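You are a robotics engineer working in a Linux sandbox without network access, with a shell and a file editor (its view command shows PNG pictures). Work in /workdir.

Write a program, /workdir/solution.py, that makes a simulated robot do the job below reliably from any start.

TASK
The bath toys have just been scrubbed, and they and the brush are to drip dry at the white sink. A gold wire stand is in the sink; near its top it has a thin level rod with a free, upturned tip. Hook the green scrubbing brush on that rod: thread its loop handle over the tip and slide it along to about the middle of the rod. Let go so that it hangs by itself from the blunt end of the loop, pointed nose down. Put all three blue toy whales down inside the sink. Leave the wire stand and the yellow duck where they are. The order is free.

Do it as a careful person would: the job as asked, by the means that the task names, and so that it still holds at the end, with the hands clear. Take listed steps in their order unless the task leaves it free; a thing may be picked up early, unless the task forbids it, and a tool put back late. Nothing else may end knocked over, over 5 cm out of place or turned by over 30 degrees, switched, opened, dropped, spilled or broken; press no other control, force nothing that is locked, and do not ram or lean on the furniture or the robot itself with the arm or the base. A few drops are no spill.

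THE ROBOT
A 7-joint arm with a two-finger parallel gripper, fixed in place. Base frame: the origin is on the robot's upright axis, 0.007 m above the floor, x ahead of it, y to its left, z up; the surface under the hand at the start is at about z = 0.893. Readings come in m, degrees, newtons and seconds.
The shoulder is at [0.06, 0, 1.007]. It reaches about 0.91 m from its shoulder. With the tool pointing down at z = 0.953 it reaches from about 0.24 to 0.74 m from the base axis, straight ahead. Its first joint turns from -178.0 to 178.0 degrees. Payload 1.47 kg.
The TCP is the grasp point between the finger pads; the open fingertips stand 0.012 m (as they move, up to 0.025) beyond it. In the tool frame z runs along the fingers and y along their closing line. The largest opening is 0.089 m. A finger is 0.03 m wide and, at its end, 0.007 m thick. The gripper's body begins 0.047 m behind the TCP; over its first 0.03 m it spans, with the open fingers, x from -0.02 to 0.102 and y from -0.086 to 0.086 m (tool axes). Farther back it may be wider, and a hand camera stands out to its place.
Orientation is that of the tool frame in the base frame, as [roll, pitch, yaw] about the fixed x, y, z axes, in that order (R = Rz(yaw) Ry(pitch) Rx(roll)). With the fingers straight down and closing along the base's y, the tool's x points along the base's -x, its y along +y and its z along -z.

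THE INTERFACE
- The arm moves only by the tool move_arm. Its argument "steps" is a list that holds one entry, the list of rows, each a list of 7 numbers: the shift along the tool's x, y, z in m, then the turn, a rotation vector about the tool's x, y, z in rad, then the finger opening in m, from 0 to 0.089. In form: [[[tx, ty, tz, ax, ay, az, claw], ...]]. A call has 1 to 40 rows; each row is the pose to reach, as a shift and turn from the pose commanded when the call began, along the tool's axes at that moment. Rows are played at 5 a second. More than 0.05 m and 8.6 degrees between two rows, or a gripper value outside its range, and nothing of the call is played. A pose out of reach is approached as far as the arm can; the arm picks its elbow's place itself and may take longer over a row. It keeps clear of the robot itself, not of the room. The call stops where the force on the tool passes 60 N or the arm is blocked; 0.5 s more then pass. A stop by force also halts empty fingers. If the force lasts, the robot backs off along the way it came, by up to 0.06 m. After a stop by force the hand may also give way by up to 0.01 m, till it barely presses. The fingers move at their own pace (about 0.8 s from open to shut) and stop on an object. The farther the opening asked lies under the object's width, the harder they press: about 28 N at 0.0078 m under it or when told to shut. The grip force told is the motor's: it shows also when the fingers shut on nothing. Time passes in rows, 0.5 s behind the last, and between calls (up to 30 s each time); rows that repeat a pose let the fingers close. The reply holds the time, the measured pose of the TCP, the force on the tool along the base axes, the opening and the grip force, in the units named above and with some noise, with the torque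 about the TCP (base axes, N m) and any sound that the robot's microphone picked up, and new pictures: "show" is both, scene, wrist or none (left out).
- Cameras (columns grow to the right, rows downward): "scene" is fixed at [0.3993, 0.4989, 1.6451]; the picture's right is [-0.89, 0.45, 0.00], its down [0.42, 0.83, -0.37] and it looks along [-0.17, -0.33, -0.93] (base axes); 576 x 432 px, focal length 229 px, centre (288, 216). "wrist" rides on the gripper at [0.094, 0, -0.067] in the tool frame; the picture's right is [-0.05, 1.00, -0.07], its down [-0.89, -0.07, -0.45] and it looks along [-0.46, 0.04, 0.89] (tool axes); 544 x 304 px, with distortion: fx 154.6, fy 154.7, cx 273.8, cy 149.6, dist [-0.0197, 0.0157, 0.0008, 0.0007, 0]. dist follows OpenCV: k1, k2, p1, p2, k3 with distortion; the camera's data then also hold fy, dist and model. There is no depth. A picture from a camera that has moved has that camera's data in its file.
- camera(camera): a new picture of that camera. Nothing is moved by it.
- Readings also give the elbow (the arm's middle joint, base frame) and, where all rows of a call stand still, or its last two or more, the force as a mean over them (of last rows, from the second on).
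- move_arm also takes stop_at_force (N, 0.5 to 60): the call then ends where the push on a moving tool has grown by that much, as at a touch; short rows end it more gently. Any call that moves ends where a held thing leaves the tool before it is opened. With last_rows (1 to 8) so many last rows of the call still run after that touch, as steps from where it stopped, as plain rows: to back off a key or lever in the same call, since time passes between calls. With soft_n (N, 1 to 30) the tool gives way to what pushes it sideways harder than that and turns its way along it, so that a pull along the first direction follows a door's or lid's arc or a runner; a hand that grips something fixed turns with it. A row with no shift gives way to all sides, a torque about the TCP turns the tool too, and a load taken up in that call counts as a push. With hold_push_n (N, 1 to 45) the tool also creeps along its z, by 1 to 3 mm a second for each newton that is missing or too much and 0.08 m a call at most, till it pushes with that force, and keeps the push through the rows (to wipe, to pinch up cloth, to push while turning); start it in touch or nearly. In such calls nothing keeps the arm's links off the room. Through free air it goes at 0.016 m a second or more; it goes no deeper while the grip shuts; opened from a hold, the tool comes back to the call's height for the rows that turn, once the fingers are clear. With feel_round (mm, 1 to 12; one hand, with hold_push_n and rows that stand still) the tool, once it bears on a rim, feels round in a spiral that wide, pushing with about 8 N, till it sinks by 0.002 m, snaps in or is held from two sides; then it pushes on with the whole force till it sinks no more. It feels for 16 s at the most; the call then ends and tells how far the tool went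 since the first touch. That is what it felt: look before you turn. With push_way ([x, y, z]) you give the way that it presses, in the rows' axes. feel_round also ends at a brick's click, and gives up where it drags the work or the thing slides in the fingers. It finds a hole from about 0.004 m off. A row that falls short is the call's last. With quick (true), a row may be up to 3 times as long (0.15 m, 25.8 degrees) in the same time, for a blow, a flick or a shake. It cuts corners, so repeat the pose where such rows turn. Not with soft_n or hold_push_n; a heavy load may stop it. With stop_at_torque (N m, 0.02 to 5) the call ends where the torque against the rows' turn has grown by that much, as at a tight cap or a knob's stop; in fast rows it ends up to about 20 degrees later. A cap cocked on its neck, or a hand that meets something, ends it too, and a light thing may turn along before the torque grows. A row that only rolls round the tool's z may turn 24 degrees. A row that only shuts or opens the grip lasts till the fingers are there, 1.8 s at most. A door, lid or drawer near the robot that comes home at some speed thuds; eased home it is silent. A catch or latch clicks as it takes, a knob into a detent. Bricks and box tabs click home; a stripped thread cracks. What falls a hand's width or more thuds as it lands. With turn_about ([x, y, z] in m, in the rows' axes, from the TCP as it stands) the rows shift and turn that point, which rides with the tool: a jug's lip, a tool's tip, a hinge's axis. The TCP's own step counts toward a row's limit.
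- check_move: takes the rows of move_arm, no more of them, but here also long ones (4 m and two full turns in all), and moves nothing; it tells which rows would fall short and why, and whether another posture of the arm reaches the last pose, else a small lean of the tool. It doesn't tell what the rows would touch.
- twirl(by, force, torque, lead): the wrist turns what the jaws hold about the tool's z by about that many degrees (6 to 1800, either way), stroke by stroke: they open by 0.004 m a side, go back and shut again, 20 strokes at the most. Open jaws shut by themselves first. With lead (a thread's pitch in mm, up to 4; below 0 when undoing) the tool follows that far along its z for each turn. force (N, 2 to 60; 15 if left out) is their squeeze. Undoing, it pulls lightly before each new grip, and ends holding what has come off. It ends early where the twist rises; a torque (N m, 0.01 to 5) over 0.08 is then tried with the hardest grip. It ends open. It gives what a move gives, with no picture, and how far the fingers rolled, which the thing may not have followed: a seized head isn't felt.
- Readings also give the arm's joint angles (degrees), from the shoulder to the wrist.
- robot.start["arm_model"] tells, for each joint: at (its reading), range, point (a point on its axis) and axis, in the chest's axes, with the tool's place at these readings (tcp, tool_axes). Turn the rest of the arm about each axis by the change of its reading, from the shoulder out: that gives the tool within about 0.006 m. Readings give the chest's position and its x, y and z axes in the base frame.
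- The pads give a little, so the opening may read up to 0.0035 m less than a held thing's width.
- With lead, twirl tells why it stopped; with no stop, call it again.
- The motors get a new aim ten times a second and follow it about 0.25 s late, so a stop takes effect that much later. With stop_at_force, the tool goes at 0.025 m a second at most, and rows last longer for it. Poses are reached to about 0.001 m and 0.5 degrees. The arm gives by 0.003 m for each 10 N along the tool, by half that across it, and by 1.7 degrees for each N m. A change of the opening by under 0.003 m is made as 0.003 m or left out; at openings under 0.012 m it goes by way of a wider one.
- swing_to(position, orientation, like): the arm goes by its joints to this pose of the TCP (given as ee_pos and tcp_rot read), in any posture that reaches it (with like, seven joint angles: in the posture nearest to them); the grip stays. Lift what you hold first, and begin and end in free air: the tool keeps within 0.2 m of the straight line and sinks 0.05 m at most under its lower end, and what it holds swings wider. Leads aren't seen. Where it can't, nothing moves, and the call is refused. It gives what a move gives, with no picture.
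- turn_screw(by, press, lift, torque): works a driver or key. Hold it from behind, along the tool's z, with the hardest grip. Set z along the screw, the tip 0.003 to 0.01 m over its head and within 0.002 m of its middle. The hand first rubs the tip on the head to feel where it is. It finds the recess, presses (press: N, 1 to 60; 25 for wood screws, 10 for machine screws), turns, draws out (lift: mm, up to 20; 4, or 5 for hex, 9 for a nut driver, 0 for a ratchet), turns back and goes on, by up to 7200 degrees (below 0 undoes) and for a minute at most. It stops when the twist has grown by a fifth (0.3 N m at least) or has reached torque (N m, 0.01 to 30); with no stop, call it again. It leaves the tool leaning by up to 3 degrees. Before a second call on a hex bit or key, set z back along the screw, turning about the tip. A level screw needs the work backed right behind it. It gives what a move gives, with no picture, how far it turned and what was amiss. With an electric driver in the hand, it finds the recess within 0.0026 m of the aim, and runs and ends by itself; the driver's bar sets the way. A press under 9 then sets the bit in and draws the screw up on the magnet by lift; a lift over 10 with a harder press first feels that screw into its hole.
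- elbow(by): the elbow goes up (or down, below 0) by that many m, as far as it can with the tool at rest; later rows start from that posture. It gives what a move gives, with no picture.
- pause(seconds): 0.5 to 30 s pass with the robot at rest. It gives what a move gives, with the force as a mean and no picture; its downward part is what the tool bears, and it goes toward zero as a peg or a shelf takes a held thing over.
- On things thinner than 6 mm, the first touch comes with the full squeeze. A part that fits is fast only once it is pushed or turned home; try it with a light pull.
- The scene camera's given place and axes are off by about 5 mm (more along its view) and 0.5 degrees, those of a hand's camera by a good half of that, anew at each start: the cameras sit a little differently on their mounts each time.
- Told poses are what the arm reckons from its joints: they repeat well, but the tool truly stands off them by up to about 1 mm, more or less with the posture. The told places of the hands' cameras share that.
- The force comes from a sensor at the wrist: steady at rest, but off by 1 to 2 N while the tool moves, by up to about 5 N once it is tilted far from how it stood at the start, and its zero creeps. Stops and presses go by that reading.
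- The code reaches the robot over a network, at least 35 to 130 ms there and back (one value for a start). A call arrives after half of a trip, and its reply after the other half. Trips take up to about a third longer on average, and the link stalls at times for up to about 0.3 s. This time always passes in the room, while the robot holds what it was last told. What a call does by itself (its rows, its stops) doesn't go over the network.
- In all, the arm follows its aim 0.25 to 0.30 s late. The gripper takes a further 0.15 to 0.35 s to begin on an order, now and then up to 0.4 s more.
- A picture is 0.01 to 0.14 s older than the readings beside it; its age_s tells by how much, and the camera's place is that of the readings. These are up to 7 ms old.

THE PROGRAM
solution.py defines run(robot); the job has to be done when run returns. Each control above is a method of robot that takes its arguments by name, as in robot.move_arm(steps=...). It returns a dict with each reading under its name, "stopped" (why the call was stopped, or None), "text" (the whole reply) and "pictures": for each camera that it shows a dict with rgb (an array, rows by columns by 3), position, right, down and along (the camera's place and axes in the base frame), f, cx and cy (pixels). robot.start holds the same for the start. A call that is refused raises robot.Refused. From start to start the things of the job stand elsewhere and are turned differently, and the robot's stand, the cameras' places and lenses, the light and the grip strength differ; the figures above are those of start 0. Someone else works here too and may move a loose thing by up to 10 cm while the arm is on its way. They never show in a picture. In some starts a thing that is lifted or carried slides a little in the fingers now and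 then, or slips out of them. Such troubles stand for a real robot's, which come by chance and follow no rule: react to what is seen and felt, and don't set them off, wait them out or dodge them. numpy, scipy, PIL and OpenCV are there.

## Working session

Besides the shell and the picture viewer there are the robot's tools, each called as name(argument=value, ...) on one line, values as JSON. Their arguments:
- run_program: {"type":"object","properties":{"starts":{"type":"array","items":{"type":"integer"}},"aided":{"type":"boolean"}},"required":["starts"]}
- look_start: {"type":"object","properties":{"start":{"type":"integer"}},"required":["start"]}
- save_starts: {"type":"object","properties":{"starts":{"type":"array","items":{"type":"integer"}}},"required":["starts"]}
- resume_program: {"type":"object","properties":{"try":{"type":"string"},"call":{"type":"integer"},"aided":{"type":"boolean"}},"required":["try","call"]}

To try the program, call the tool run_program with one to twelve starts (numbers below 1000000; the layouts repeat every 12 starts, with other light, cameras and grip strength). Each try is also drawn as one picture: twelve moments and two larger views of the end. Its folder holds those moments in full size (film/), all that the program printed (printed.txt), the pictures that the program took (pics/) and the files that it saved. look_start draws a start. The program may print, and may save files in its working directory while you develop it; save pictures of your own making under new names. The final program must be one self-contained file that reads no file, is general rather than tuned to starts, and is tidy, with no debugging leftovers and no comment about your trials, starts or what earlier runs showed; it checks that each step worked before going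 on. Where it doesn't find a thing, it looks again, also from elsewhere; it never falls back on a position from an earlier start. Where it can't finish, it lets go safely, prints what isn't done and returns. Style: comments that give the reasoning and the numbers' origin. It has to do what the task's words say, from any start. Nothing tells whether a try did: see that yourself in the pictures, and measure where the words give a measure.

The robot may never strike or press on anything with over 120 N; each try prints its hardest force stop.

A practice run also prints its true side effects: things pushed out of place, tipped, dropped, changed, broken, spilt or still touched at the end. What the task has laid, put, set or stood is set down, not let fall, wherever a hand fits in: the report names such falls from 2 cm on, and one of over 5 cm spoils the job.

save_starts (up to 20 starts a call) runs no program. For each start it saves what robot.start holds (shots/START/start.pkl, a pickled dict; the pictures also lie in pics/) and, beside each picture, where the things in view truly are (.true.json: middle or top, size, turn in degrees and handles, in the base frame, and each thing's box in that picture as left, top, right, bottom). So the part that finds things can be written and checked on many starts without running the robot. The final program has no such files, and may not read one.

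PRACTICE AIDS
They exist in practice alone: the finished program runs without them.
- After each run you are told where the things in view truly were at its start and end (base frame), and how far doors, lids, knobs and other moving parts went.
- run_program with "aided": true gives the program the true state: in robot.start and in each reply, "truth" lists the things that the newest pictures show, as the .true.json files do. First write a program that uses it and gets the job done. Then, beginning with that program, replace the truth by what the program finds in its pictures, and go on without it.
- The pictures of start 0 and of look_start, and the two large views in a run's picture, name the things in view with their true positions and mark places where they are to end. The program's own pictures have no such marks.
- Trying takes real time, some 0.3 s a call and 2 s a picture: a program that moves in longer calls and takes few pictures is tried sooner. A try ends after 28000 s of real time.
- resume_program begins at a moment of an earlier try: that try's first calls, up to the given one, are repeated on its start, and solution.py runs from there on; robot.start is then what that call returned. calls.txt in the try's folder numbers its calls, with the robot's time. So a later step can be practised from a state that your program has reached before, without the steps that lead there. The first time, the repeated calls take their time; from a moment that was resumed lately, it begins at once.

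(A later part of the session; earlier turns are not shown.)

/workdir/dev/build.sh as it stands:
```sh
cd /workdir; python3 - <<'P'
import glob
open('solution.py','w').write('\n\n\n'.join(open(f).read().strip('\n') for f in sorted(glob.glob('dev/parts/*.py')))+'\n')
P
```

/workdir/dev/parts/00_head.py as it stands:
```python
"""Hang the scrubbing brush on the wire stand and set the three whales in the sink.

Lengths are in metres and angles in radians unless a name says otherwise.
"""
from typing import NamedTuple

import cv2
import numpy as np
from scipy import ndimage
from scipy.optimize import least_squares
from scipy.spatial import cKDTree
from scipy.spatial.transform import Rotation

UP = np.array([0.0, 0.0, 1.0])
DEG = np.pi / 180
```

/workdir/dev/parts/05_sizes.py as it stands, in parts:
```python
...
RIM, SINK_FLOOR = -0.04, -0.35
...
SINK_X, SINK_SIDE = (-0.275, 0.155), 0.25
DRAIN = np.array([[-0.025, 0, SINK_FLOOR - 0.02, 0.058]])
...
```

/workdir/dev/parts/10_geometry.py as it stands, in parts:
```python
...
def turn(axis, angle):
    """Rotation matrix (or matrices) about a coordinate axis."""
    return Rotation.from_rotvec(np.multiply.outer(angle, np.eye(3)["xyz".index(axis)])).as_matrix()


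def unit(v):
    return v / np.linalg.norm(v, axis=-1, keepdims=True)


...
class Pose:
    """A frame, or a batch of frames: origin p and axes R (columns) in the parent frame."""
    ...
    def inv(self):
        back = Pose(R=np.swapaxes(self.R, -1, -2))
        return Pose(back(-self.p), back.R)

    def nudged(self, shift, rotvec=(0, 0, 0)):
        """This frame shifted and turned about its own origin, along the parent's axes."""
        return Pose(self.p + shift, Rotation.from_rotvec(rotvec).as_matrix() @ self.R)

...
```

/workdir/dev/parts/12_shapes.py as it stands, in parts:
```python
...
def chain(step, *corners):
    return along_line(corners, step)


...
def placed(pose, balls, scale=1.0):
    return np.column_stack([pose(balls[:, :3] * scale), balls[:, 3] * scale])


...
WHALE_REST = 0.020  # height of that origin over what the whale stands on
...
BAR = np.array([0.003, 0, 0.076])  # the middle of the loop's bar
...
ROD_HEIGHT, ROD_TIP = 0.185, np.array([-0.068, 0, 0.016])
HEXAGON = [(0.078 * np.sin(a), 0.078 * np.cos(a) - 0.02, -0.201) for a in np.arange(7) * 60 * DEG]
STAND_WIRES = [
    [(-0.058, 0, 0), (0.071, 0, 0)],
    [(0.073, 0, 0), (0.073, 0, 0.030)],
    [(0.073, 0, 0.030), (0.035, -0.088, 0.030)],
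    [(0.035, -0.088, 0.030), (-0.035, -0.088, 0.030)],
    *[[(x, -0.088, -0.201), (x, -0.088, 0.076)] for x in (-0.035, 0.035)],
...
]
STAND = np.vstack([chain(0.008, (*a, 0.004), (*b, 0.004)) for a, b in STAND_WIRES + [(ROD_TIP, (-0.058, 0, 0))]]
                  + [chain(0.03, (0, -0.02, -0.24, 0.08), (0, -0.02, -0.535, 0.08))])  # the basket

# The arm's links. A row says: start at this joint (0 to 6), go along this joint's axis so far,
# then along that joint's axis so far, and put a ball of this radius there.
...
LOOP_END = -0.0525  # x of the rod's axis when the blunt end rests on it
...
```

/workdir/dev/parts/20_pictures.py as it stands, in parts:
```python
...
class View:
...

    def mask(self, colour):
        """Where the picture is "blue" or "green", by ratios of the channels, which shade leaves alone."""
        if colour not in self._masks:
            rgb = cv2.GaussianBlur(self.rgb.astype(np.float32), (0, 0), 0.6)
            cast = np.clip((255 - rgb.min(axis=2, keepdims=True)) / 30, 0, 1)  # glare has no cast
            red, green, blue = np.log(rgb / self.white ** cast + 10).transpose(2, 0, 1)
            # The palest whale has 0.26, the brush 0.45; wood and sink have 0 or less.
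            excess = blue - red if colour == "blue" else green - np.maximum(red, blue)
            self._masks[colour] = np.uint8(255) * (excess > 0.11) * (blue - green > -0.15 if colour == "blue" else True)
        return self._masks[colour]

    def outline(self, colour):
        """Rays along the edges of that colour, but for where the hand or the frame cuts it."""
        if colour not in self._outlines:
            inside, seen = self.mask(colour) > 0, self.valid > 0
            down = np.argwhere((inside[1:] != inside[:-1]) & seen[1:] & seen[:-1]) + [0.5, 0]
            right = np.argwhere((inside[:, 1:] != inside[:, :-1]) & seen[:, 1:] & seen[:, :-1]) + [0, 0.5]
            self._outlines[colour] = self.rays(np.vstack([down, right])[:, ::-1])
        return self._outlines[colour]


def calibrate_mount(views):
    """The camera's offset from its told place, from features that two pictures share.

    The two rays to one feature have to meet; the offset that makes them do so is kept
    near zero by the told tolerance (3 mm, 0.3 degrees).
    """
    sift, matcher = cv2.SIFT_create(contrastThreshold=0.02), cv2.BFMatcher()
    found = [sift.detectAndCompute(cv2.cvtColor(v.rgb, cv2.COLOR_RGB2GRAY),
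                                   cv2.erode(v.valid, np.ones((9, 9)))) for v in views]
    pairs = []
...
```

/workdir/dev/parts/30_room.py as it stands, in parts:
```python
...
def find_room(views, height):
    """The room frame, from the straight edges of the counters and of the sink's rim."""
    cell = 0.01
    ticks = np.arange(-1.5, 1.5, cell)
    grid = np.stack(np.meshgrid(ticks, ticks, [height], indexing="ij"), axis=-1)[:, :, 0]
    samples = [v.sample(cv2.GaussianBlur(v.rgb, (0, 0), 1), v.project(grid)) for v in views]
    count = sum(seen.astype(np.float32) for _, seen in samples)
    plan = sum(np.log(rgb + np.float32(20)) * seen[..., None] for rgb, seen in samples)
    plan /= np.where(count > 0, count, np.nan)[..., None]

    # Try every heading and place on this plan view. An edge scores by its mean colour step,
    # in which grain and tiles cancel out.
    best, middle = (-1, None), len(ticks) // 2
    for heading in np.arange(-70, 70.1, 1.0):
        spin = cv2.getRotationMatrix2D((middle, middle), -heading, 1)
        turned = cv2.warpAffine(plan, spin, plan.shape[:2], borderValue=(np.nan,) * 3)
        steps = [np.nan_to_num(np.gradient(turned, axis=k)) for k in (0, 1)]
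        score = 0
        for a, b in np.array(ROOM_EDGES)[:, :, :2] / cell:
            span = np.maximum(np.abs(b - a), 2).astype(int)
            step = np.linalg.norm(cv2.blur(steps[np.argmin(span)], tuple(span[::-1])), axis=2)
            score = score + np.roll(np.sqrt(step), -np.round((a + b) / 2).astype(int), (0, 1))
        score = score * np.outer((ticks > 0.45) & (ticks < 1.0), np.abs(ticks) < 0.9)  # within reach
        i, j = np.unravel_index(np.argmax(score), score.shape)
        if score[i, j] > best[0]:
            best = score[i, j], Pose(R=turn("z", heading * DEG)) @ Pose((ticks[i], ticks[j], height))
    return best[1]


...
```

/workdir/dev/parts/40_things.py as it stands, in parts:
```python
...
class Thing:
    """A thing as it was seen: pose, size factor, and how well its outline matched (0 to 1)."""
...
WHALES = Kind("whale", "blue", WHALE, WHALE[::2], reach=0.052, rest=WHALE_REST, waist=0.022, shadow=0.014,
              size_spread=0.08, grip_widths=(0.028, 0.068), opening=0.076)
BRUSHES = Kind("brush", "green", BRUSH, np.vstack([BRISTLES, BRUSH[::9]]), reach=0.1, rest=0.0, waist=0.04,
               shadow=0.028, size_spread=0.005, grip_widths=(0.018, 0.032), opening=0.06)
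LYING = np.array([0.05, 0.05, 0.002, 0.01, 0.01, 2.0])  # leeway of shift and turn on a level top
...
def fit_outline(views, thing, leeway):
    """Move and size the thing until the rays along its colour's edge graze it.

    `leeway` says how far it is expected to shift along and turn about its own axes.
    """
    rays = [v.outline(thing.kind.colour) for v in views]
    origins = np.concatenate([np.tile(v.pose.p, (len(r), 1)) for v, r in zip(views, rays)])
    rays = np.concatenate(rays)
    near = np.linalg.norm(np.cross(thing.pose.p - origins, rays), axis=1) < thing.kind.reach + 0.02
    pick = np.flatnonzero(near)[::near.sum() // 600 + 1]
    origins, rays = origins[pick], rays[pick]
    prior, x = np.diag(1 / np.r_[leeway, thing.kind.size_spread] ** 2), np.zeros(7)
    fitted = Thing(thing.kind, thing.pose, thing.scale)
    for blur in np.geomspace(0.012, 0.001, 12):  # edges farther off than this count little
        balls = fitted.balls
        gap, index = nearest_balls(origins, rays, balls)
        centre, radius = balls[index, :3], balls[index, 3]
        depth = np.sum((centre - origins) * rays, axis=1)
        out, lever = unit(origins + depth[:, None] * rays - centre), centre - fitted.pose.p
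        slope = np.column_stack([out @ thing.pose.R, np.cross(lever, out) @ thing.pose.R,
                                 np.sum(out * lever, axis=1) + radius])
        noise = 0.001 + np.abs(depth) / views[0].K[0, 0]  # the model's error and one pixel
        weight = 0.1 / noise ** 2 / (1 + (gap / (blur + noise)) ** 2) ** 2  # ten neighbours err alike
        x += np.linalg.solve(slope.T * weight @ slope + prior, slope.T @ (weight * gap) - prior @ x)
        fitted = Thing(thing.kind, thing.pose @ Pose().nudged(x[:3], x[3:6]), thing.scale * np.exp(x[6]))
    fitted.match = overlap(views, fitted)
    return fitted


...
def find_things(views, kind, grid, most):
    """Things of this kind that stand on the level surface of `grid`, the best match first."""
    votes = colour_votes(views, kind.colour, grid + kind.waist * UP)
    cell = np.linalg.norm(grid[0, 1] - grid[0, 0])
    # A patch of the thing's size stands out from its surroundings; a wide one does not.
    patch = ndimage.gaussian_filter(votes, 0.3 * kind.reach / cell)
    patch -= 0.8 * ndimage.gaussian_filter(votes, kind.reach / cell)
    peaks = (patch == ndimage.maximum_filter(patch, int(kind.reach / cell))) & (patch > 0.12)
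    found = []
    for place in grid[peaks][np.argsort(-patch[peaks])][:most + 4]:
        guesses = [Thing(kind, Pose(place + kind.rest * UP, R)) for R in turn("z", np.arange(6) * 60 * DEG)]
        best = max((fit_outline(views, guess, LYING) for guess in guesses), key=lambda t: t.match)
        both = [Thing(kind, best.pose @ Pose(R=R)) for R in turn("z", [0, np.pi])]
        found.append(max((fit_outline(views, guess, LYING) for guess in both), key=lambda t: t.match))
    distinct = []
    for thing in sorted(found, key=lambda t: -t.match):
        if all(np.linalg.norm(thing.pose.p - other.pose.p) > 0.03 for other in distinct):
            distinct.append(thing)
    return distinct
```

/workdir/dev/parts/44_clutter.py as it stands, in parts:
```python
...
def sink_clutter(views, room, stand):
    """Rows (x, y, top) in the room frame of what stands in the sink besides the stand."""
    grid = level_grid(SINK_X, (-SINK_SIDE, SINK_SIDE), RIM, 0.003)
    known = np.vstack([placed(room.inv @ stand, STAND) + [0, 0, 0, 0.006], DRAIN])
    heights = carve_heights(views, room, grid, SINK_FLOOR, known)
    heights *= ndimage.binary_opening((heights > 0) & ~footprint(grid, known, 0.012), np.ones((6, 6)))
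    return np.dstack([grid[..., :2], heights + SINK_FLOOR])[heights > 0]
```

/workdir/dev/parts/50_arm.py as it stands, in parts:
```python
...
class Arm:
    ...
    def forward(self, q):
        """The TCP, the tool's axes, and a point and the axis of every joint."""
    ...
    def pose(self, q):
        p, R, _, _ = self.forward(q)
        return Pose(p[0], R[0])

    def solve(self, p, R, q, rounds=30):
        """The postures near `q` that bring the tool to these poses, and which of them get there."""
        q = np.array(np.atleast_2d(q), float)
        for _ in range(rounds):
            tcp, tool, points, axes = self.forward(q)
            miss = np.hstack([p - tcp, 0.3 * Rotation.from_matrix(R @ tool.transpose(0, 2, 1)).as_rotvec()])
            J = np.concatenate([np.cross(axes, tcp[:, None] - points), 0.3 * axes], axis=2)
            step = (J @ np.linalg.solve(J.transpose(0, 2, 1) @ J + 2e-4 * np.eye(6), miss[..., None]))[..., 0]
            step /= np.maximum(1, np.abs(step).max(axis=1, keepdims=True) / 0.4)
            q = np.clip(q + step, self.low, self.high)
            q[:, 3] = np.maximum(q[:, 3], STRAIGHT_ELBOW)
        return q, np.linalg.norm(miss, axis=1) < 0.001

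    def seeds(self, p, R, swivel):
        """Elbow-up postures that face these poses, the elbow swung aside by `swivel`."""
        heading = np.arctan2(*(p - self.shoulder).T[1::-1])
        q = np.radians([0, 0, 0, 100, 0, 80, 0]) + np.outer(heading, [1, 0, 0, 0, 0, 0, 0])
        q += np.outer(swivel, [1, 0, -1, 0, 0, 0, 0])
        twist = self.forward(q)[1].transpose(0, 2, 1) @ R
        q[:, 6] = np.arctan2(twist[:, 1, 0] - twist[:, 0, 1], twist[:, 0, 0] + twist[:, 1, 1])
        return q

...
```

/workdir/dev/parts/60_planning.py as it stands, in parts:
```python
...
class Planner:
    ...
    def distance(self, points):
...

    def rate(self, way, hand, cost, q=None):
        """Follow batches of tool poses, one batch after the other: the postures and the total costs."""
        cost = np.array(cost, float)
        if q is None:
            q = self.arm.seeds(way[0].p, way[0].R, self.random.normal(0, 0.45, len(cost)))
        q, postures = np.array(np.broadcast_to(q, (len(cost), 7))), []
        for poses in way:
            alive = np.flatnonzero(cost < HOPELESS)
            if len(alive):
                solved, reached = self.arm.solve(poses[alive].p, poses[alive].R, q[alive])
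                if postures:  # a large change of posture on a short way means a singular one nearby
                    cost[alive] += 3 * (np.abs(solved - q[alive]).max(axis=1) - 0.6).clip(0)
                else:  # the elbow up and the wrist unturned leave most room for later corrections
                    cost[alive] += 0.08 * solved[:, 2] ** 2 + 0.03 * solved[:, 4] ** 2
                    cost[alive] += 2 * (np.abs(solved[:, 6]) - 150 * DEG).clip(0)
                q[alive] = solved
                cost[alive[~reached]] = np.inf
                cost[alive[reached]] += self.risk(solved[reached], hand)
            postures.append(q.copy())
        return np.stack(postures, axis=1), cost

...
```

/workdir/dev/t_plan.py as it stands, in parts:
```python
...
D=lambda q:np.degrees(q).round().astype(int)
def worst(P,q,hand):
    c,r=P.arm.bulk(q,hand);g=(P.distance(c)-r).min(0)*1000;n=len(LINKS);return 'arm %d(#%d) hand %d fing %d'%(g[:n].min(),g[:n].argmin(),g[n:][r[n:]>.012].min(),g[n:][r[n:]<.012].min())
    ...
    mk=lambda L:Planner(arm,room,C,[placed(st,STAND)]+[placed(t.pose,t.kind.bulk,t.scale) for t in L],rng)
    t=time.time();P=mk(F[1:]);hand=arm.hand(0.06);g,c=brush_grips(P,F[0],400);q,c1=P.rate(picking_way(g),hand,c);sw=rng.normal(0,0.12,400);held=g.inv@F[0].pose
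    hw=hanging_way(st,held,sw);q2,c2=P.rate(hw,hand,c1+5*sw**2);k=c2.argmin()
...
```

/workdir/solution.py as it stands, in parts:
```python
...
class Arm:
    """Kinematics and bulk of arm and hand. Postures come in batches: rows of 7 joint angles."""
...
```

View /workdir/v/m.png

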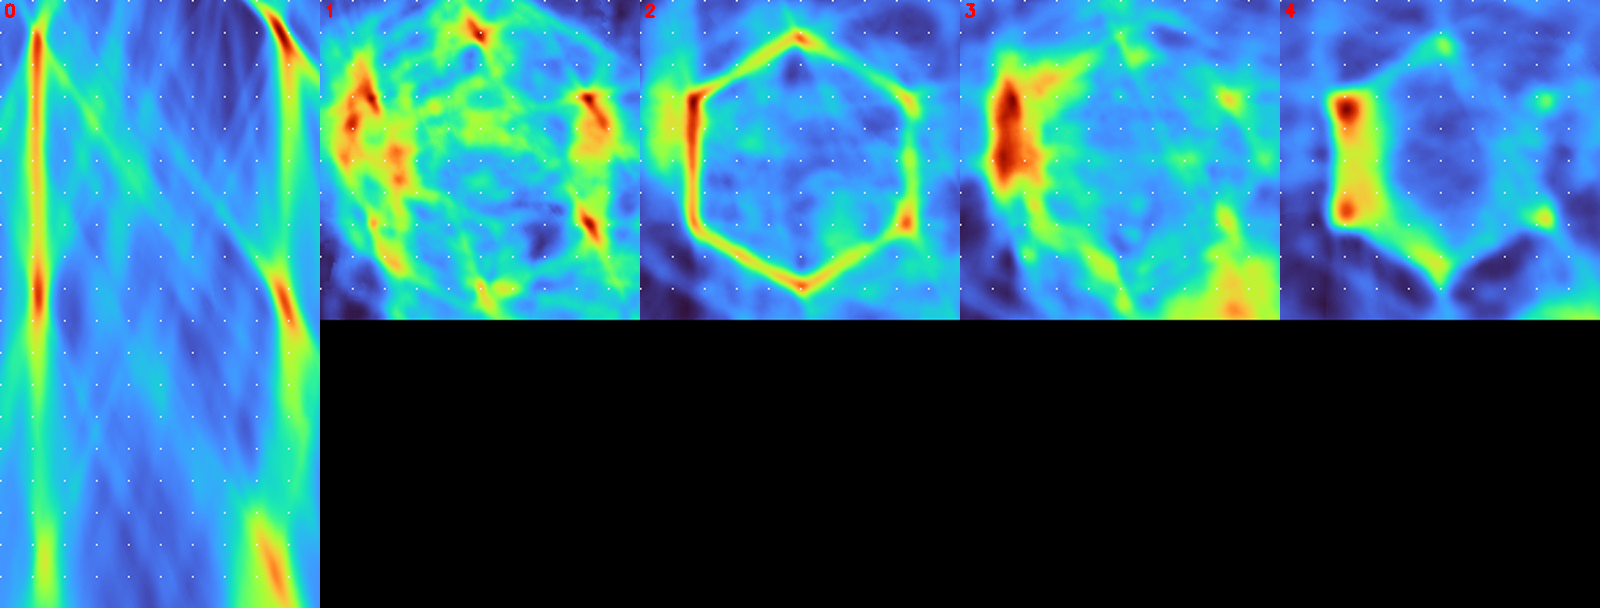

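```bash
cd /workdir; python3 - <<'P'
s=open('dev/parts/20_pictures.py').read()
a=s.index("    def mask(self");b=s.index("def calibrate_mount")
s=s[:a]+'''    def mask(self, colour):
        """Where the picture is "blue" or "green", by ratios of the channels, which shade leaves alone."""
        if colour not in self._masks:
            rgb = cv2.GaussianBlur(self.rgb.astype(np.float32), (0, 0), 0.6)
            cast = np.clip((255 - rgb.min(axis=2, keepdims=True)) / 30, 0, 1)  # glare has no cast
            red, green, blue = np.log(rgb / self.white ** cast + 10).transpose(2, 0, 1)
            # The limits lie half way from wood and sink (0) to the palest whale and to the brush.
            if colour == "blue":
                coloured = (blue - red > 0.11) & (blue - green > -0.15)
            else:
                coloured = green - np.maximum(red, blue) > 0.17
            self._masks[colour] = np.uint8(255) * coloured
        return self._masks[colour]

    def outline(self, colour):
        """The colour's edges, but for where hand or frame cut it: rows (origin, ray, outward way)."""
        if colour not in self._outlines:
            inside, seen = self.mask(colour) > 0, self.valid > 0
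            down = np.argwhere((inside[1:] != inside[:-1]) & seen[1:] & seen[:-1]) + [0.5, 0]
            right = np.argwhere((inside[:, 1:] != inside[:, :-1]) & seen[:, 1:] & seen[:, :-1]) + [0, 0.5]
            edges = np.vstack([down, right])
            rise = np.gradient(cv2.GaussianBlur(inside.astype(np.float32), (0, 0), 1.2))
            inward = np.column_stack([ndimage.map_coordinates(r, edges.T, order=1) for r in rise]) + 1e-6
            rays = self.rays(edges[:, ::-1])
            outward = unit(rays - self.rays((edges + inward)[:, ::-1]))
            self._outlines[colour] = np.stack([np.broadcast_to(self.pose.p, rays.shape), rays, outward], axis=1)
        return self._outlines[colour]


'''+s[b:]
open('dev/parts/20_pictures.py','w').write(s)
s=open('dev/parts/40_things.py').read()
a=s.index("    rays = [v.outline");b=s.index("    fitted = Thing(thing.kind, thing.pose, thing.scale)")
s=s[:a]+'''    edges = np.concatenate([v.outline(thing.kind.colour) for v in views])
    aside = np.linalg.norm(np.cross(thing.pose.p - edges[:, 0], edges[:, 1]), axis=1)
    edges = edges[aside < thing.kind.reach + 0.02]
    origins, rays, outward = edges[::len(edges) // 600 + 1].transpose(1, 0, 2)
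    prior = np.diag(1 / np.r_[leeway, thing.kind.size_spread] ** 2)
    x = np.r_[np.zeros(6), np.log(thing.scale)]
'''+s[b:]
s=s.replace("thing.scale * np.exp(x[6]))","np.exp(x[6]))").replace("err alike\n","err alike\n        weight *= np.sum(out * outward, axis=1) > 0.2  # a neighbour's edge faces the other way\n")
s=s.replace('''        guesses = [Thing(kind, Pose(place + kind.rest * UP, R)) for R in turn("z", np.arange(6) * 60 * DEG)]
        best = max((fit_outline(views, guess, LYING) for guess in guesses), key=lambda t: t.match)
        both = [Thing(kind, best.pose @ Pose(R=R)) for R in turn("z", [0, np.pi])]
        found.append(max((fit_outline(views, guess, LYING) for guess in both), key=lambda t: t.match))
''','''        best = Thing(kind, Pose(place + kind.rest * UP))
        for turns in (8, 4):  # first from the rough place, then from the fitted one
            guesses = [Thing(kind, Pose((*best.pose.p[:2], place[2] + kind.rest), turn("z", angle)))
                       for angle in heading(best.pose) + np.arange(turns) * 2 * np.pi / turns]
            best = max((fit_outline(views, guess, LYING) for guess in guesses), key=lambda t: t.match)
        found.append(best)
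''')
open('dev/parts/40_things.py','w').write(s)
open('dev/parts/10_geometry.py','a').write('''

def heading(pose):
    return np.arctan2(pose.R[1, 0], pose.R[0, 0])
''')
s=open('dev/parts/30_room.py').read()
s=s.replace("for heading in","for yaw in").replace("-heading, 1)","-yaw, 1)").replace("heading * DEG","yaw * DEG")
open('dev/parts/30_room.py','w').write(s)
s=open('dev/parts/50_arm.py').read()
s=s.replace("heading","bearing")
open('dev/parts/50_arm.py','w').write(s)
s=open('dev/parts/12_shapes.py').read()
a=s.index("STAND = np");b=s.index("# The arm's links")
s=s[:a]+'''# As an obstacle, the basket under the hexagon is a stack of hexagons.
STAND = np.vstack([chain(0.007, (*a, 0.003), (*b, 0.003)) for a, b in STAND_WIRES + [(ROD_TIP, (-0.058, 0, 0))]]
                  + [chain(0.013, *[(x, y, z, 0.003) for x, y, _ in HEXAGON]) for z in np.arange(-0.53, -0.21, 0.02)])
BASKET = chain(0.03, (0, -0.02, -0.24, 0.08), (0, -0.02, -0.535, 0.08))

'''+s[b:]
open('dev/parts/12_shapes.py','w').write(s)
s=open('dev/parts/44_clutter.py').read()
s=s.replace('''    known = np.vstack([placed(room.inv @ stand, STAND) + [0, 0, 0, 0.006], DRAIN])
''','''    wires = np.vstack([STAND[STAND[:, 2] > -0.21], BASKET]) + [0, 0, 0, 0.007]
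    known = np.vstack([placed(room.inv @ stand, wires), DRAIN])
''')
open('dev/parts/44_clutter.py','w').write(s)

s=open('dev/parts/60_planning.py').read()
a=s.index("    def rate(")
s=s[:a]+'''    def rate(self, way, hand, cost, q):
        """Follow batches of tool poses, one after the other, from `q`: the postures and the total costs."""
        cost, q, postures = np.array(cost, float), np.array(np.broadcast_to(q, (len(cost), 7))), []
        for poses in way:
            alive = np.flatnonzero(cost < np.inf)
            if len(alive):
                solved, reached = self.arm.solve(poses[alive].p, poses[alive].R, q[alive])
                if postures:  # a large change of posture on a short way means a singular one nearby
                    cost[alive] += 3 * (np.abs(solved - q[alive]).max(axis=1) - 0.5).clip(0)
                else:  # the elbow up and the wrist unturned leave most room for later corrections
                    cost[alive] += 0.08 * solved[:, 2] ** 2 + 0.03 * solved[:, 4] ** 2
                cost[alive] += (np.abs(solved[:, 6]) - 150 * DEG).clip(0) + (42 * DEG - solved[:, 3]).clip(0)
                q[alive] = solved
                cost[alive[~reached]] = np.inf
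                cost[alive[reached]] += self.risk(solved[reached], hand)
            postures.append(q.copy())
        return np.stack(postures, axis=1), cost

    def search(self, make, size, first=700):
        """The cheapest plan that `make` gives for `size` numbers between -1 and 1 each.

        `make` turns a batch of such numbers into (ways, postures, costs). The search draws at
        random and then ever more closely around the best draws.
        """
        x = self.random.uniform(-1, 1, (first, size))
        for spread in np.geomspace(0.3, 0.03, 7):
            best = x[np.argsort(make(*x.T)[2])[:12]]
            shifts = self.random.normal(0, spread, (168, size)) * (self.random.random((168, size)) < 0.6)
            x = np.vstack([best, np.repeat(best, 14, axis=0) + shifts]).clip(-1, 1)
        way, postures, cost = make(*x.T)
        index = np.argmin(cost)
        return Plan([poses[index] for poses in way], postures[index], cost[index])

    def waypoints(self, start, goal, count=160):
        """Postures that may be of use between two others: raised and drawn in, or high and in between."""
        draw = self.random.uniform
        via = start + (goal - start) * draw(-0.6, 1.6, (count, 1)).clip(0, 1)
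        high = via.copy()
        high[:, 0] += self.random.normal(0, 0.15, count)
        high[:, 1], high[:, 3] = draw(-0.5, 0.5, count), draw(0.9, 1.7, count)
        high[:, [2, 4]] *= draw(0, 1, (count, 1))
        high[:, 5] = np.pi - high[:, 1] - high[:, 3] - draw(0, 0.8, count)  # the tool down or tilted outward
        via[::2] += (high - via)[::2] * draw(0.2, 1.3, (count // 2, 1)).clip(max=1)
        p, R, _, _ = self.arm.forward(via[1::2])
        p += draw([-0.06, -0.06, 0.03], [0.06, 0.06, 0.3], p.shape)
        p[:, :2] -= (p - self.arm.shoulder)[:, :2] * draw(0, 0.2, (len(p), 1))
        via[1::2] = self.arm.solve(p, R, via[1::2], 10)[0]
        return via.clip(self.arm.low, self.arm.high)

    def route(self, start, goal, hand, laden):
        """Postures that lead from start to goal by straight joint moves, and the worst risk on the way."""
        via = self.waypoints(start, goal)
        nodes = np.vstack([start, goal, via[np.argsort(self.risk(via, hand, 0.03).round(1), kind="stable")[:70]]])
        tcp = self.arm.forward(nodes)[0]
        costs = (0.03 + 0.3 * np.linalg.norm(tcp - tcp[:, None], axis=2)
                 + 0.05 * np.abs(nodes - nodes[:, None]).max(axis=2))
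        risks = {}
        for _ in range(400):  # only the legs of the route that looks cheapest are looked into
            before = dijkstra(costs, indices=0, return_predecessors=True)[1]
            path = [1]
            while path[0]:
                path.insert(0, before[path[0]])
            legs = list(zip(path, path[1:]))
            if all(leg in risks for leg in legs):
                return nodes[path[1:]], max(risks[leg] for leg in legs)
            for a, b in (leg for leg in legs if leg not in risks):
                sweep = np.abs(nodes[b] - nodes[a]) * [0.7, 0.7, 0.5, 0.5, 0.3, 0.3, 0.12]  # lever arms
                q = np.linspace(nodes[a], nodes[b], int(np.linalg.norm(sweep) / 0.035) + 3)
                # The berth shrinks towards both ends, which lie close to the work.
                from_ends = np.minimum(np.abs(q - start).max(axis=1), np.abs(q - goal).max(axis=1))
                risk = self.risk(q, hand, np.minimum(0.06 * from_ends, 0.03)[:, None])[from_ends > 0]
                over_floor = np.mean(self.room.inv(self.arm.forward(q)[0])[:, 0] < SINK_X[0])
                risks[a, b] = risks[b, a] = risk.max()
                costs[a, b] = costs[b, a] = costs[a, b] * (1 + 3 * laden * over_floor) + risk.sum()
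        return nodes[1:2], np.inf


class Plan(NamedTuple):
    way: list  # tool poses
    postures: np.ndarray  # one for each pose
    cost: float


def tool_down(yaw, pitch, roll, flip):
    """Tool axes that point down and close along y, with the camera on the +x side (-x if flipped),
    rolled about x, pitched to point towards +x, and then yawed."""
    return turn("z", yaw) @ turn("y", -pitch) @ turn("x", roll + np.pi) @ turn("z", np.pi * flip)


def picking_way(tools):
    """From the grip back to where the hand hovers over the thing."""
    back = unit(UP - 0.5 * tools.R[..., 2])
    return [tools.nudged(distance * back) for distance in (0, 0.03, 0.075)]


def plan_whale_grip(planner, whale):
    def make(yaw, pitch, roll, side, swivel):
        yaw, pitch, roll = 1.1 * yaw, pitch, 0.4 * roll
        tools = Pose(whale.pose.p, tool_down(heading(whale.pose) + yaw, pitch, roll, side < 0))
        # The fingertips go 12 mm past the body's middle, or as far as leaves 6 mm under them.
        lift = (np.abs(tools.R[:, 2]) @ [0.015, 0.034, 0.012] + 0.006 - WHALE_REST * whale.scale).clip(0)
        tools = (tools @ Pose((0, 0, -0.011))).nudged(np.outer(lift, UP))
        cost = yaw ** 2 + (yaw / 0.9) ** 6 + 0.5 * pitch ** 2 + roll ** 2 + 0.5 * (lift / 0.009) ** 4
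        way = picking_way(tools)
        return way, *planner.rate(way, hand, cost, planner.arm.seeds(tools, swivel))

    hand = planner.arm.hand(WHALES.opening)
    return planner.search(make, 5)


def hanging_way(stand, held, swing):
    """Tool poses for a brush held so: before the tip, over it, at the middle, lowered, and backed off.

    The nose points down and the loop away from the uprights. The brush leans by 14 degrees, which
    puts its centre of mass (at z = 0.035) under the rod, so that it does not swing when let go.
    """
    R = turn("z", swing) @ turn("x", 14 * DEG) @ np.array([[0, -1, 0], [0, 0, 1], [-1, 0, 0.0]])

    def tool(along, x, z):  # with the rod at (x, z) in the loop
        return stand @ Pose((along, 0, 0), R) @ Pose((-x, 0, -z)) @ held.inv

    lowered = tool(0, LOOP_END, 0.048)
    return [tool(-0.125, -0.022, 0.05), tool(-0.06, -0.022, 0.05), tool(0, -0.022, 0.05), lowered,
            lowered @ Pose((0, 0, -0.085))]


def rate_hanging(planner, stand, held, swing, swivel, cost=0):
    way = hanging_way(stand, held, 0.25 * swing)
    hand = planner.arm.hand(BRUSHES.opening)
    return way, *planner.rate(way, hand, cost + swing ** 2, planner.arm.seeds(way[0], swivel))


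def plan_hanging(planner, stand, held):
    return planner.search(lambda swing, swivel: rate_hanging(planner, stand, held, swing, swivel), 2, 100)


def plan_brush_grip(planner, brush, stand):
    """A grip on the loop's bar. Pitched towards the nose, the hand then hangs it from above."""
    def make(along, pitch, roll, side, swivel, swing, later_swivel):
        pitch, roll, flip = (30 + 25 * pitch) * DEG, 0.2 * roll, side < -0.3
        grips = Pose(BAR + np.outer(along + 1, [0.006, 0, 0]), tool_down(0, pitch, roll, flip))
        grips = grips @ Pose((0, 0, -0.013))  # the fingertips stay out of the rod's way
        cost = 1.5 * (pitch - 33 * DEG) ** 2 + 20 * roll ** 2 + 0.5 * flip + 0.02 * along ** 2
        way = picking_way(brush.pose @ grips)
        postures, cost = planner.rate(way, hand, cost, planner.arm.seeds(way[0], swivel))
        return way, postures, rate_hanging(planner, stand, grips.inv, swing, later_swivel, cost)[2]

    hand = planner.arm.hand(BRUSHES.opening)
    return planner.search(make, 7)


def plan_setting_down(planner, held, opening):
    """A way from free floor of the sink up to over its rim, for a whale held so."""
    room = planner.room

    def make(x, y, yaw, lean_x, lean_y, swivel, short, out_x, out_y):
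        spots = np.column_stack([np.interp(x, (-1, 1), SINK_X), SINK_SIDE * y, np.full_like(x, SINK_FLOOR)])
        # A whale that is let go leaning a little rocks back onto its flat belly. Only where rim and
        # stand leave the wrist no room does the hand stop short of the floor.
        lean, short = 0.6 * np.column_stack([lean_x, lean_y, 0 * x]), 0.035 * short.clip(0)
        whales = Pose(room(spots), turn("z", 4 * yaw)).nudged(np.outer(WHALE_REST + short, UP), lean)
        cost = 1.5 * np.sum(lean ** 2, axis=1) + 150 * short + 300 * (short - 0.014).clip(0)
        for part, need in (((0, 0, 0), 0.045), ((0.038, 0, 0.025), 0.025)):  # room for body and tail
            over = np.column_stack([whales(part)[:, :2], room(spots)[:, 2] + 0.045])
            cost += 30 * (1 - planner.distance(over) / need).clip(0) ** 2
        cost += 100 * (0.075 - np.linalg.norm((spots - DRAIN[0, :3])[:, :2], axis=1)).clip(0)
        out = np.column_stack([0.08 * out_x, 0.08 * out_y, 0 * x])
        cost += 0.05 * (out_x ** 2 + out_y ** 2)
        way = [(whales @ held.inv).nudged(share * (out + 0.4 * UP)) for share in np.linspace(0, 1, 7)]
        return way, *planner.rate(way, hand, cost, planner.arm.seeds(way[0], swivel))

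    hand = planner.arm.hand(opening)
    return planner.search(make, 9, 1500)
'''
open('dev/parts/60_planning.py','w').write(s)
s=open('dev/parts/50_arm.py').read()
s=s.replace("def seeds(self, p, R, swivel)","def seeds(self, tools, swivel)").replace("(*(p - self.shoulder).T[1::-1])","(*(tools.p - self.shoulder).T[1::-1])").replace("transpose(0, 2, 1) @ R\n","transpose(0, 2, 1) @ tools.R\n")
s=s.replace('''            J = np.conc''','''            if np.abs(miss).max() < 1e-4:
                break
            J = np.conc''').replace("rounds=30","rounds=20")
open('dev/parts/50_arm.py','w').write(s)
s=open('dev/parts/00_head.py').read()
s=s.replace("from scipy.spatial import","from scipy.sparse.csgraph import dijkstra\nfrom scipy.spatial import")
open('dev/parts/00_head.py','w').write(s)
s=open('dev/t_plan.py').read()
a=s.index("    t=time.time();P=mk(F[1:])")
s=s[:a]+'''    t=time.time();P=mk(F[1:]);hand=arm.hand(0.06);g=plan_brush_grip(P,F[0],st);held=g.way[0].inv@F[0].pose;h=plan_hanging(P,st,held)
    print('brush %.2f %.2f'%(g.cost,h.cost),D(g.postures[0]),worst(P,g.postures,hand),D(h.postures[0]),worst(P,h.postures,hand),'%.1fs'%(time.time()-t),end='')
    t=time.time();r,risk=P.route(g.postures[-1],h.postures[0],np.vstack([arm.hand(.026),placed(held,BRUSHES.bulk)]),1);print('   route',len(r),'%.2f %.1fs'%(risk,time.time()-t))
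    L=[Thing(BRUSHES,h.way[3]@held)]+F[1:];last=h.postures[-1];hand=arm.hand(0.076)
    for n,w in enumerate(sorted(F[1:],key=lambda w:np.linalg.norm(w.pose.p-arm.shoulder))):
        L.remove(w);t=time.time();P=mk(L);g=plan_whale_grip(P,w);held=g.way[0].inv@w.pose
        print(' whale r%.2f %.2f'%(np.linalg.norm((w.pose.p-arm.shoulder)[:2]),g.cost),'tilt %d'%np.degrees(np.arccos(-g.way[0].R[2,2])),worst(P,g.postures,hand),'%.1fs'%(time.time()-t),end='')
        t=time.time();h=plan_setting_down(P,held,0.06)
        print(' | place %.2f'%h.cost,room.inv((h.way[0]@held).p),worst(P,h.postures,arm.hand(.06)),'%.1fs'%(time.time()-t),end='')
        t=time.time();r0,risk0=P.route(last,g.postures[-1],arm.hand(.06),0);r,risk=P.route(g.postures[-1],h.postures[-1],np.vstack([arm.hand(.045),placed(held,WHALES.bulk)]),1);print(' | routes',len(r0),len(r),'%.2f %.2f %.1fs'%(risk0,risk,time.time()-t))
        L.append(Thing(WHALES,h.way[0]@held));last=h.postures[-1]
'''
open('dev/t_plan.py','w').write(s)
P
sh dev/build.sh; rm /tmp/worlds.pkl; python3 dev/t_things.py | cut -c1-130 | grep toy; timeout 500 python3 dev/t_plan.py 0 4 6 7 10
```

```text
0 toy 0.7s 0.87 [ 0  0 -3] -1 s1.07 | 0.87 [ 2  0 -2] -1 s1.01 | 0.86 [ 2  1 -3] 0 s1.02 | 0.65 X s1.12 | 0.62 X s1.04 | 0.60 X s1
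1 toy 0.8s 0.89 [-1  1 -4] 0 s1.01 | 0.88 [-1 -2 -3] 2 s1.04 | 0.86 [ 1 -1 -4] 0 s1.10 | 0.64 X s1.04 | 0.59 X s1.13 | 0.56 X s1.0
2 toy 0.7s 0.91 [-1  1 -2] -2 s1.01 | 0.89 [ 0 -1 -2] 2 s1.04 | 0.87 [ 1 -1 -2] 0 s1.08 | 0.68 X s1.20 | 0.53 X s1.03 | 0.53 X s0.
3 toy 0.7s 0.91 [1 0 1] -1 s0.97 | 0.88 [ 1 -1  1] 0 s0.99 | 0.85 [1 2 2] 3 s1.03 | 0.70 X s1.26 | 0.58 X s1.14 | 0.53 X s1.10 | 0
4 toy 0.8s 0.89 [ 1  0 -2] 3 s1.06 | 0.89 [-2 -1 -2] 0 s0.99 | 0.87 [ 1  1 -2] 0 s1.02 | 0.67 X s1.10 | 0.55 X s1.09 | 0.51 X s1.0
5 toy 0.8s 0.86 [ 2 -1 -1] -2 s0.98 | 0.85 [ 2  0 -1] -1 s0.92 | 0.82 [0 0 0] 3 s0.96 | 0.67 X s1.15 | 0.62 X s1.19 | 0.62 X s1.18
6 toy 0.8s 0.89 [-1  2 -3] -1 s1.04 | 0.87 [ 1  2 -4] 0 s1.01 | 0.87 [ 1  2 -4] 0 s1.08 | 0.64 X s1.04 | 0.59 X s1.11 | 0.56 X s1.
7 toy 0.7s 0.89 [2 1 4] 1 s1.00 | 0.86 [-2  2  4] -1 s1.08 | 0.85 [ 2 -2  4] 1 s1.04 | 0.60 X s1.06 | 0.56 X s1.10 | 0.56 X s1.04 
8 toy 0.6s 0.87 [-1  0  2] 1 s1.02 | 0.87 [ 1 -2  1] -3 s0.95 | 0.87 [-1  0  2] 0 s0.99 | 0.67 X s1.04 | 0.59 X s1.08 | 0.58 X s1.
9 toy 0.7s 0.87 [ 0 -2  1] -2 s1.04 | 0.86 [-2  0  1] -2 s1.06 | 0.86 [-1 -1  1] 0 s1.01 | 0.65 X s1.09 | 0.59 X s1.15 | 0.57 X s1
10 toy 0.7s 0.85 [ 3  1 -3] 0 s0.95 | 0.84 [ 3 -2 -2] 3 s0.98 | 0.81 [ 3 -1 -3] -1 s0.95 | 0.64 X s1.09 | 0.61 X s1.11 | 0.59 X s1
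11 toy 0.7s 0.88 [ 2  0 -1] 1 s1.02 | 0.84 [ 0  1 -1] 0 s1.04 | 0.83 [ 1  0 -1] -1 s0.99 | 0.64 X s1.06 | 0.57 X s1.07 | 0.57 X s1
===  0 [-0.558  0.322  0.117]
brush 0.03 0.02 [ 15 -37  -8 154  32  57 -90] arm 184(#20) hand 97 fing 62 [  4 -29   6 137 -41  80 -74] arm 222(#20) hand 46 fing 21 1.9s   route 2 0.00 0.0s
 whale r0.54 0.02 tilt 7 arm 154(#20) hand 16 fing 6 1.6s | place 0.06 [-0.074 -0.09  -0.33 ] arm 28(#15) hand 28 fing 6 3.8s | routes 1 3 0.00 0.00 2.0s
 whale r0.68 0.00 tilt 1 arm 156(#20) hand 38 fing 13 1.2s | place 0.04 [-0.009 -0.108 -0.33 ] arm 31(#14) hand 29 fing 8 3.3s | routes 2 1 0.00 inf 7.1s
 whale r0.68 0.00 tilt 1 arm 104(#18) hand 51 fing 13 1.5s | place 0.29 [-0.128 -0.031 -0.33 ] arm 23(#17) hand 18 fing 3 3.2s | routes 1 3 inf 0.00 5.4s
===  4 [-0.64   0.302  0.114]
brush 0.03 0.02 [  1   5   2 117 -39  43  77] arm 184(#20) hand 98 fing 62 [-50 -24   7 135 -44  64 -87] arm 35(#20) hand 23 fing 23 2.8s   route 3 0.00 0.9s
 whale r0.52 0.00 tilt 0 arm 156(#20) hand 51 fing 13 0.6s | place 0.34 [-0.141 -0.079 -0.33 ] arm 18(#12) hand 29 fing 2 2.6s | routes 2 3 0.00 0.00 1.1s
 whale r0.72 0.04 tilt 9 arm 156(#20) hand 42 fing 9 0.8s | place 0.23 [-0.113 -0.139 -0.33 ] arm 20(#11) hand 15 fing 7 2.6s | routes 3 3 0.00 0.00 4.4s
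 whale r0.79 0.10 tilt 24 arm 141(#20) hand 24 fing 10 0.9s | place 0.85 [-0.202 -0.163 -0.327] arm 17(#11) hand 7 fing 4 2.4s | routes 3 3 0.00 0.00 5.9s
===  6 [-0.622  0.318  0.101]
brush 0.03 0.02 [ 32 -16  -3 133 -34  75 117] arm 183(#20) hand 97 fing 61 [-17 -34  10 141 -39  61 -96] arm 40(#2) hand 46 fing 21 2.3s   route 1 0.00 0.0s
 whale r0.56 0.00 tilt 0 arm 156(#20) hand 16 fing 13 2.7s | place 0.07 [-0.11  -0.111 -0.33 ] arm 23(#13) hand 42 fing 5 1.5s | routes 1 1 0.00 inf 2.0s
 whale r0.58 0.00 tilt 0 arm 155(#20) hand 37 fing 13 3.4s | place 0.33 [-0.183 -0.091 -0.33 ] arm 19(#13) hand 13 fing 5 3.3s | routes 3 3 0.00 0.00 3.5s
 whale r0.60 0.00 tilt 0 arm 155(#20) hand 41 fing 12 2.7s | place 0.44 [-0.178 -0.159 -0.33 ] arm 19(#13) hand 11 fing 4 2.8s | routes 2 2 0.00 0.00 2.1s
===  7 [-0.629  0.244  0.101]
brush 0.03 0.02 [ 82   8  -7 108 -33  76 114] arm 183(#20) hand 97 fing 62 [ 47 -23   5 130 -40  81 -75] arm 222(#20) hand 46 fing 24 2.0s   route 1 0.02 0.0s
 whale r0.66 0.00 tilt 0 arm 47(#17) hand 39 fing 14 1.0s | place 0.02 [-0.046 -0.12  -0.33 ] arm 34(#12) hand 45 fing 7 2.6s | routes 1 3 0.00 0.00 1.8s
 whale r0.73 0.52 tilt 19 arm 19(#17) hand 37 fing 11 1.3s | place 0.09 [-0.148 -0.142 -0.33 ] arm 34(#11) hand 29 fing 12 2.8s | routes 2 2 0.00 0.01 3.2s
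 whale r0.84 0.53 tilt 36 arm 21(#17) hand 45 fing 11 1.2s | place 0.14 [-0.158 -0.047 -0.33 ] arm 27(#13) hand 21 fing 4 2.7s | routes 3 1 0.01 inf 5.9s
===  10 [-0.574  0.49   0.114]
brush 0.06 0.02 [ -34   37   40   72   -6  110 -150] arm 79(#18) hand 65 fing 62 [-38 -19   5 129 -42  61 -91] arm 218(#18) hand 45 fing 23 3.2s   route 2 0.00 0.2s
 whale r0.30 0.00 tilt 0 arm 156(#20) hand 51 fing 13 0.9s | place 29.59 [-0.179 -0.039 -0.33 ] arm -23(#14) hand 10 fing 5 1.6s | routes 1 1 0.00 inf 2.7s
 whale r0.60 0.51 tilt 17 arm 143(#18) hand 40 fing 2 1.4s | place 17.77 [-0.199 -0.111 -0.303] arm -10(#15) hand 13 fing 15 1.8s | routes 3 3 0.01 0.00 6.3s
 whale r0.72 0.95 tilt 23 arm 49(#20) hand 11 fing 3 1.8s | place 33.81 [-0.209 -0.006 -0.297] arm -28(#15) hand 3 fing 19 2.1s | routes 3 4 0.00 0.00 7.8s
```

```bash
cd /workdir; cat > /tmp/run_part.py <<'P'


def run(robot):
    import pickle
    arm = Arm(robot.start, Pose()); S = []
    def swing(q):
        t = arm.pose(np.radians(q))
        try: return robot.swing_to(position=t.p.tolist(), orientation=Rotation.from_matrix(t.R).as_euler('xyz', degrees=True).tolist(), like=list(map(float, q)))
        except robot.Refused as e: print('refused', q, e)
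    swing([60, -20, 0, 80, 0, 100, -100]); swing([20, -20, 0, 80, 0, 120, -30]); S.append(robot.camera(camera='scene'))
    swing([70, 0, 0, 85, 0, 150, 0])
    for q5 in (0, -80, -160, -140, -115, -90, -65, -45, -22, 0, 22, 45, 65, 90, 115, 140, 160):
        r = swing([82, 8, 0, 80, q5, 165, 0])
        if r and len(S) + (q5 == -160) > 1:
            print(r['joint angles']); r = dict(r); r['pictures'] = robot.camera(camera='scene')['pictures']; S.append(r)
    pickle.dump((robot.start, S), open('shots.pkl', 'wb'))
P
sh dev/build.sh; cat /tmp/run_part.py >> solution.py
```

```text
(no output)
```

run_program(starts=[0], aided=true)

```text
start 0: the program ran to its end; ended at 33 s after 36 calls; force stops 0; side effects: none; picture: runs/008_start0/film.png
truly, at the start (base frame, m): scrubbing brush middle [0.359, 0.14, 0.935], turned 82.0 degrees; roll stand arm top [0.518, -0.125, 1.078], turned -86.0 degrees; toy whale middle [0.351, 0.616, 0.918], turned -67.0 degrees; utility sink middle [0.653, -0.251, 0.423], turned -83.0 degrees; toy whale middle [0.548, 0.222, 0.918], turned 127.0 degrees; toy whale middle [0.527, 0.497, 0.918], turned -70.0 degrees; shower gel bottle flip lid middle [0.274, 0.329, 1.08], turned to -0.0 degrees (shut 0.0, open 150.0); laundry capsule middle [0.642, 0.209, 0.907], turned 90.0 degrees; laundry capsule middle [0.636, 0.258, 0.907], turned 92.0 degrees; shower gel bottle middle [0.274, 0.329, 0.985], turned 128.0 degrees; laundry capsule middle [0.685, 0.215, 0.907], turned 101.0 degrees; laundry capsule middle [0.679, 0.263, 0.907], turned 98.0 degrees; laundry capsule middle [0.631, 0.306, 0.907], turned 92.0 degrees; laundry capsule middle [0.728, 0.22, 0.907], turned 97.0 degrees; capsule tub middle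 [0.676, 0.285, 0.917], turned -83.0 degrees; laundry capsule middle [0.673, 0.311, 0.907], turned 90.0 degrees
truly, at the end (base frame, m): scrubbing brush middle [0.359, 0.14, 0.935], turned 82.0 degrees; roll stand arm top [0.518, -0.125, 1.078], turned -86.0 degrees; toy whale middle [0.351, 0.616, 0.918], turned -67.0 degrees; utility sink middle [0.653, -0.251, 0.423], turned -83.0 degrees; toy whale middle [0.548, 0.222, 0.918], turned 127.0 degrees; toy whale middle [0.527, 0.497, 0.918], turned -70.0 degrees
truly, parts that move: shower gel bottle flip lid turns from 0 (shut) to 150 (open) degrees: -0 at the start, -0 to -0 on the way, -0 at the end
[84.2, 8.0, -2.2, 80.0, -159.0, 164.9, 0.7]
[80.7, 8.1, 1.3, 79.9, -140.5, 165.0, -0.5]
[77.2, 7.9, 5.6, 80.4, -116.4, 165.6, -0.7]
[74.3, 8.1, 8.7, 80.1, -91.5, 166.1, -0.2]
[80.6, 8.1, 1.6, 79.9, -65.1, 165.2, 0.2]
[80.0, 7.9, 2.4, 80.3, -45.1, 165.2, 0.5]
[80.0, 7.9, 2.3, 80.2, -22.0, 165.1, 0.5]
[80.5, 8.0, 1.6, 80.0, 0.1, 165.0, 0.4]
[81.1, 7.9, 1.1, 80.2, 22.0, 164.9, 0.3]
[81.0, 7.9, 1.0, 80.0, 45.0, 164.8, 0.0]
[80.5, 8.1, 1.8, 79.7, 64.8, 164.9, 0.2]
[78.5, 8.1, 3.9, 80.0, 89.6, 164.6, 0.3]
[81.9, 7.9, 0.1, 80.2, 114.9, 165.0, 0.1]
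[77.6, 8.0, 4.9, 79.9, 138.4, 164.6, -0.9]
[73.6, 8.2, 9.2, 79.6, 156.4, 164.6, -2.2]
```

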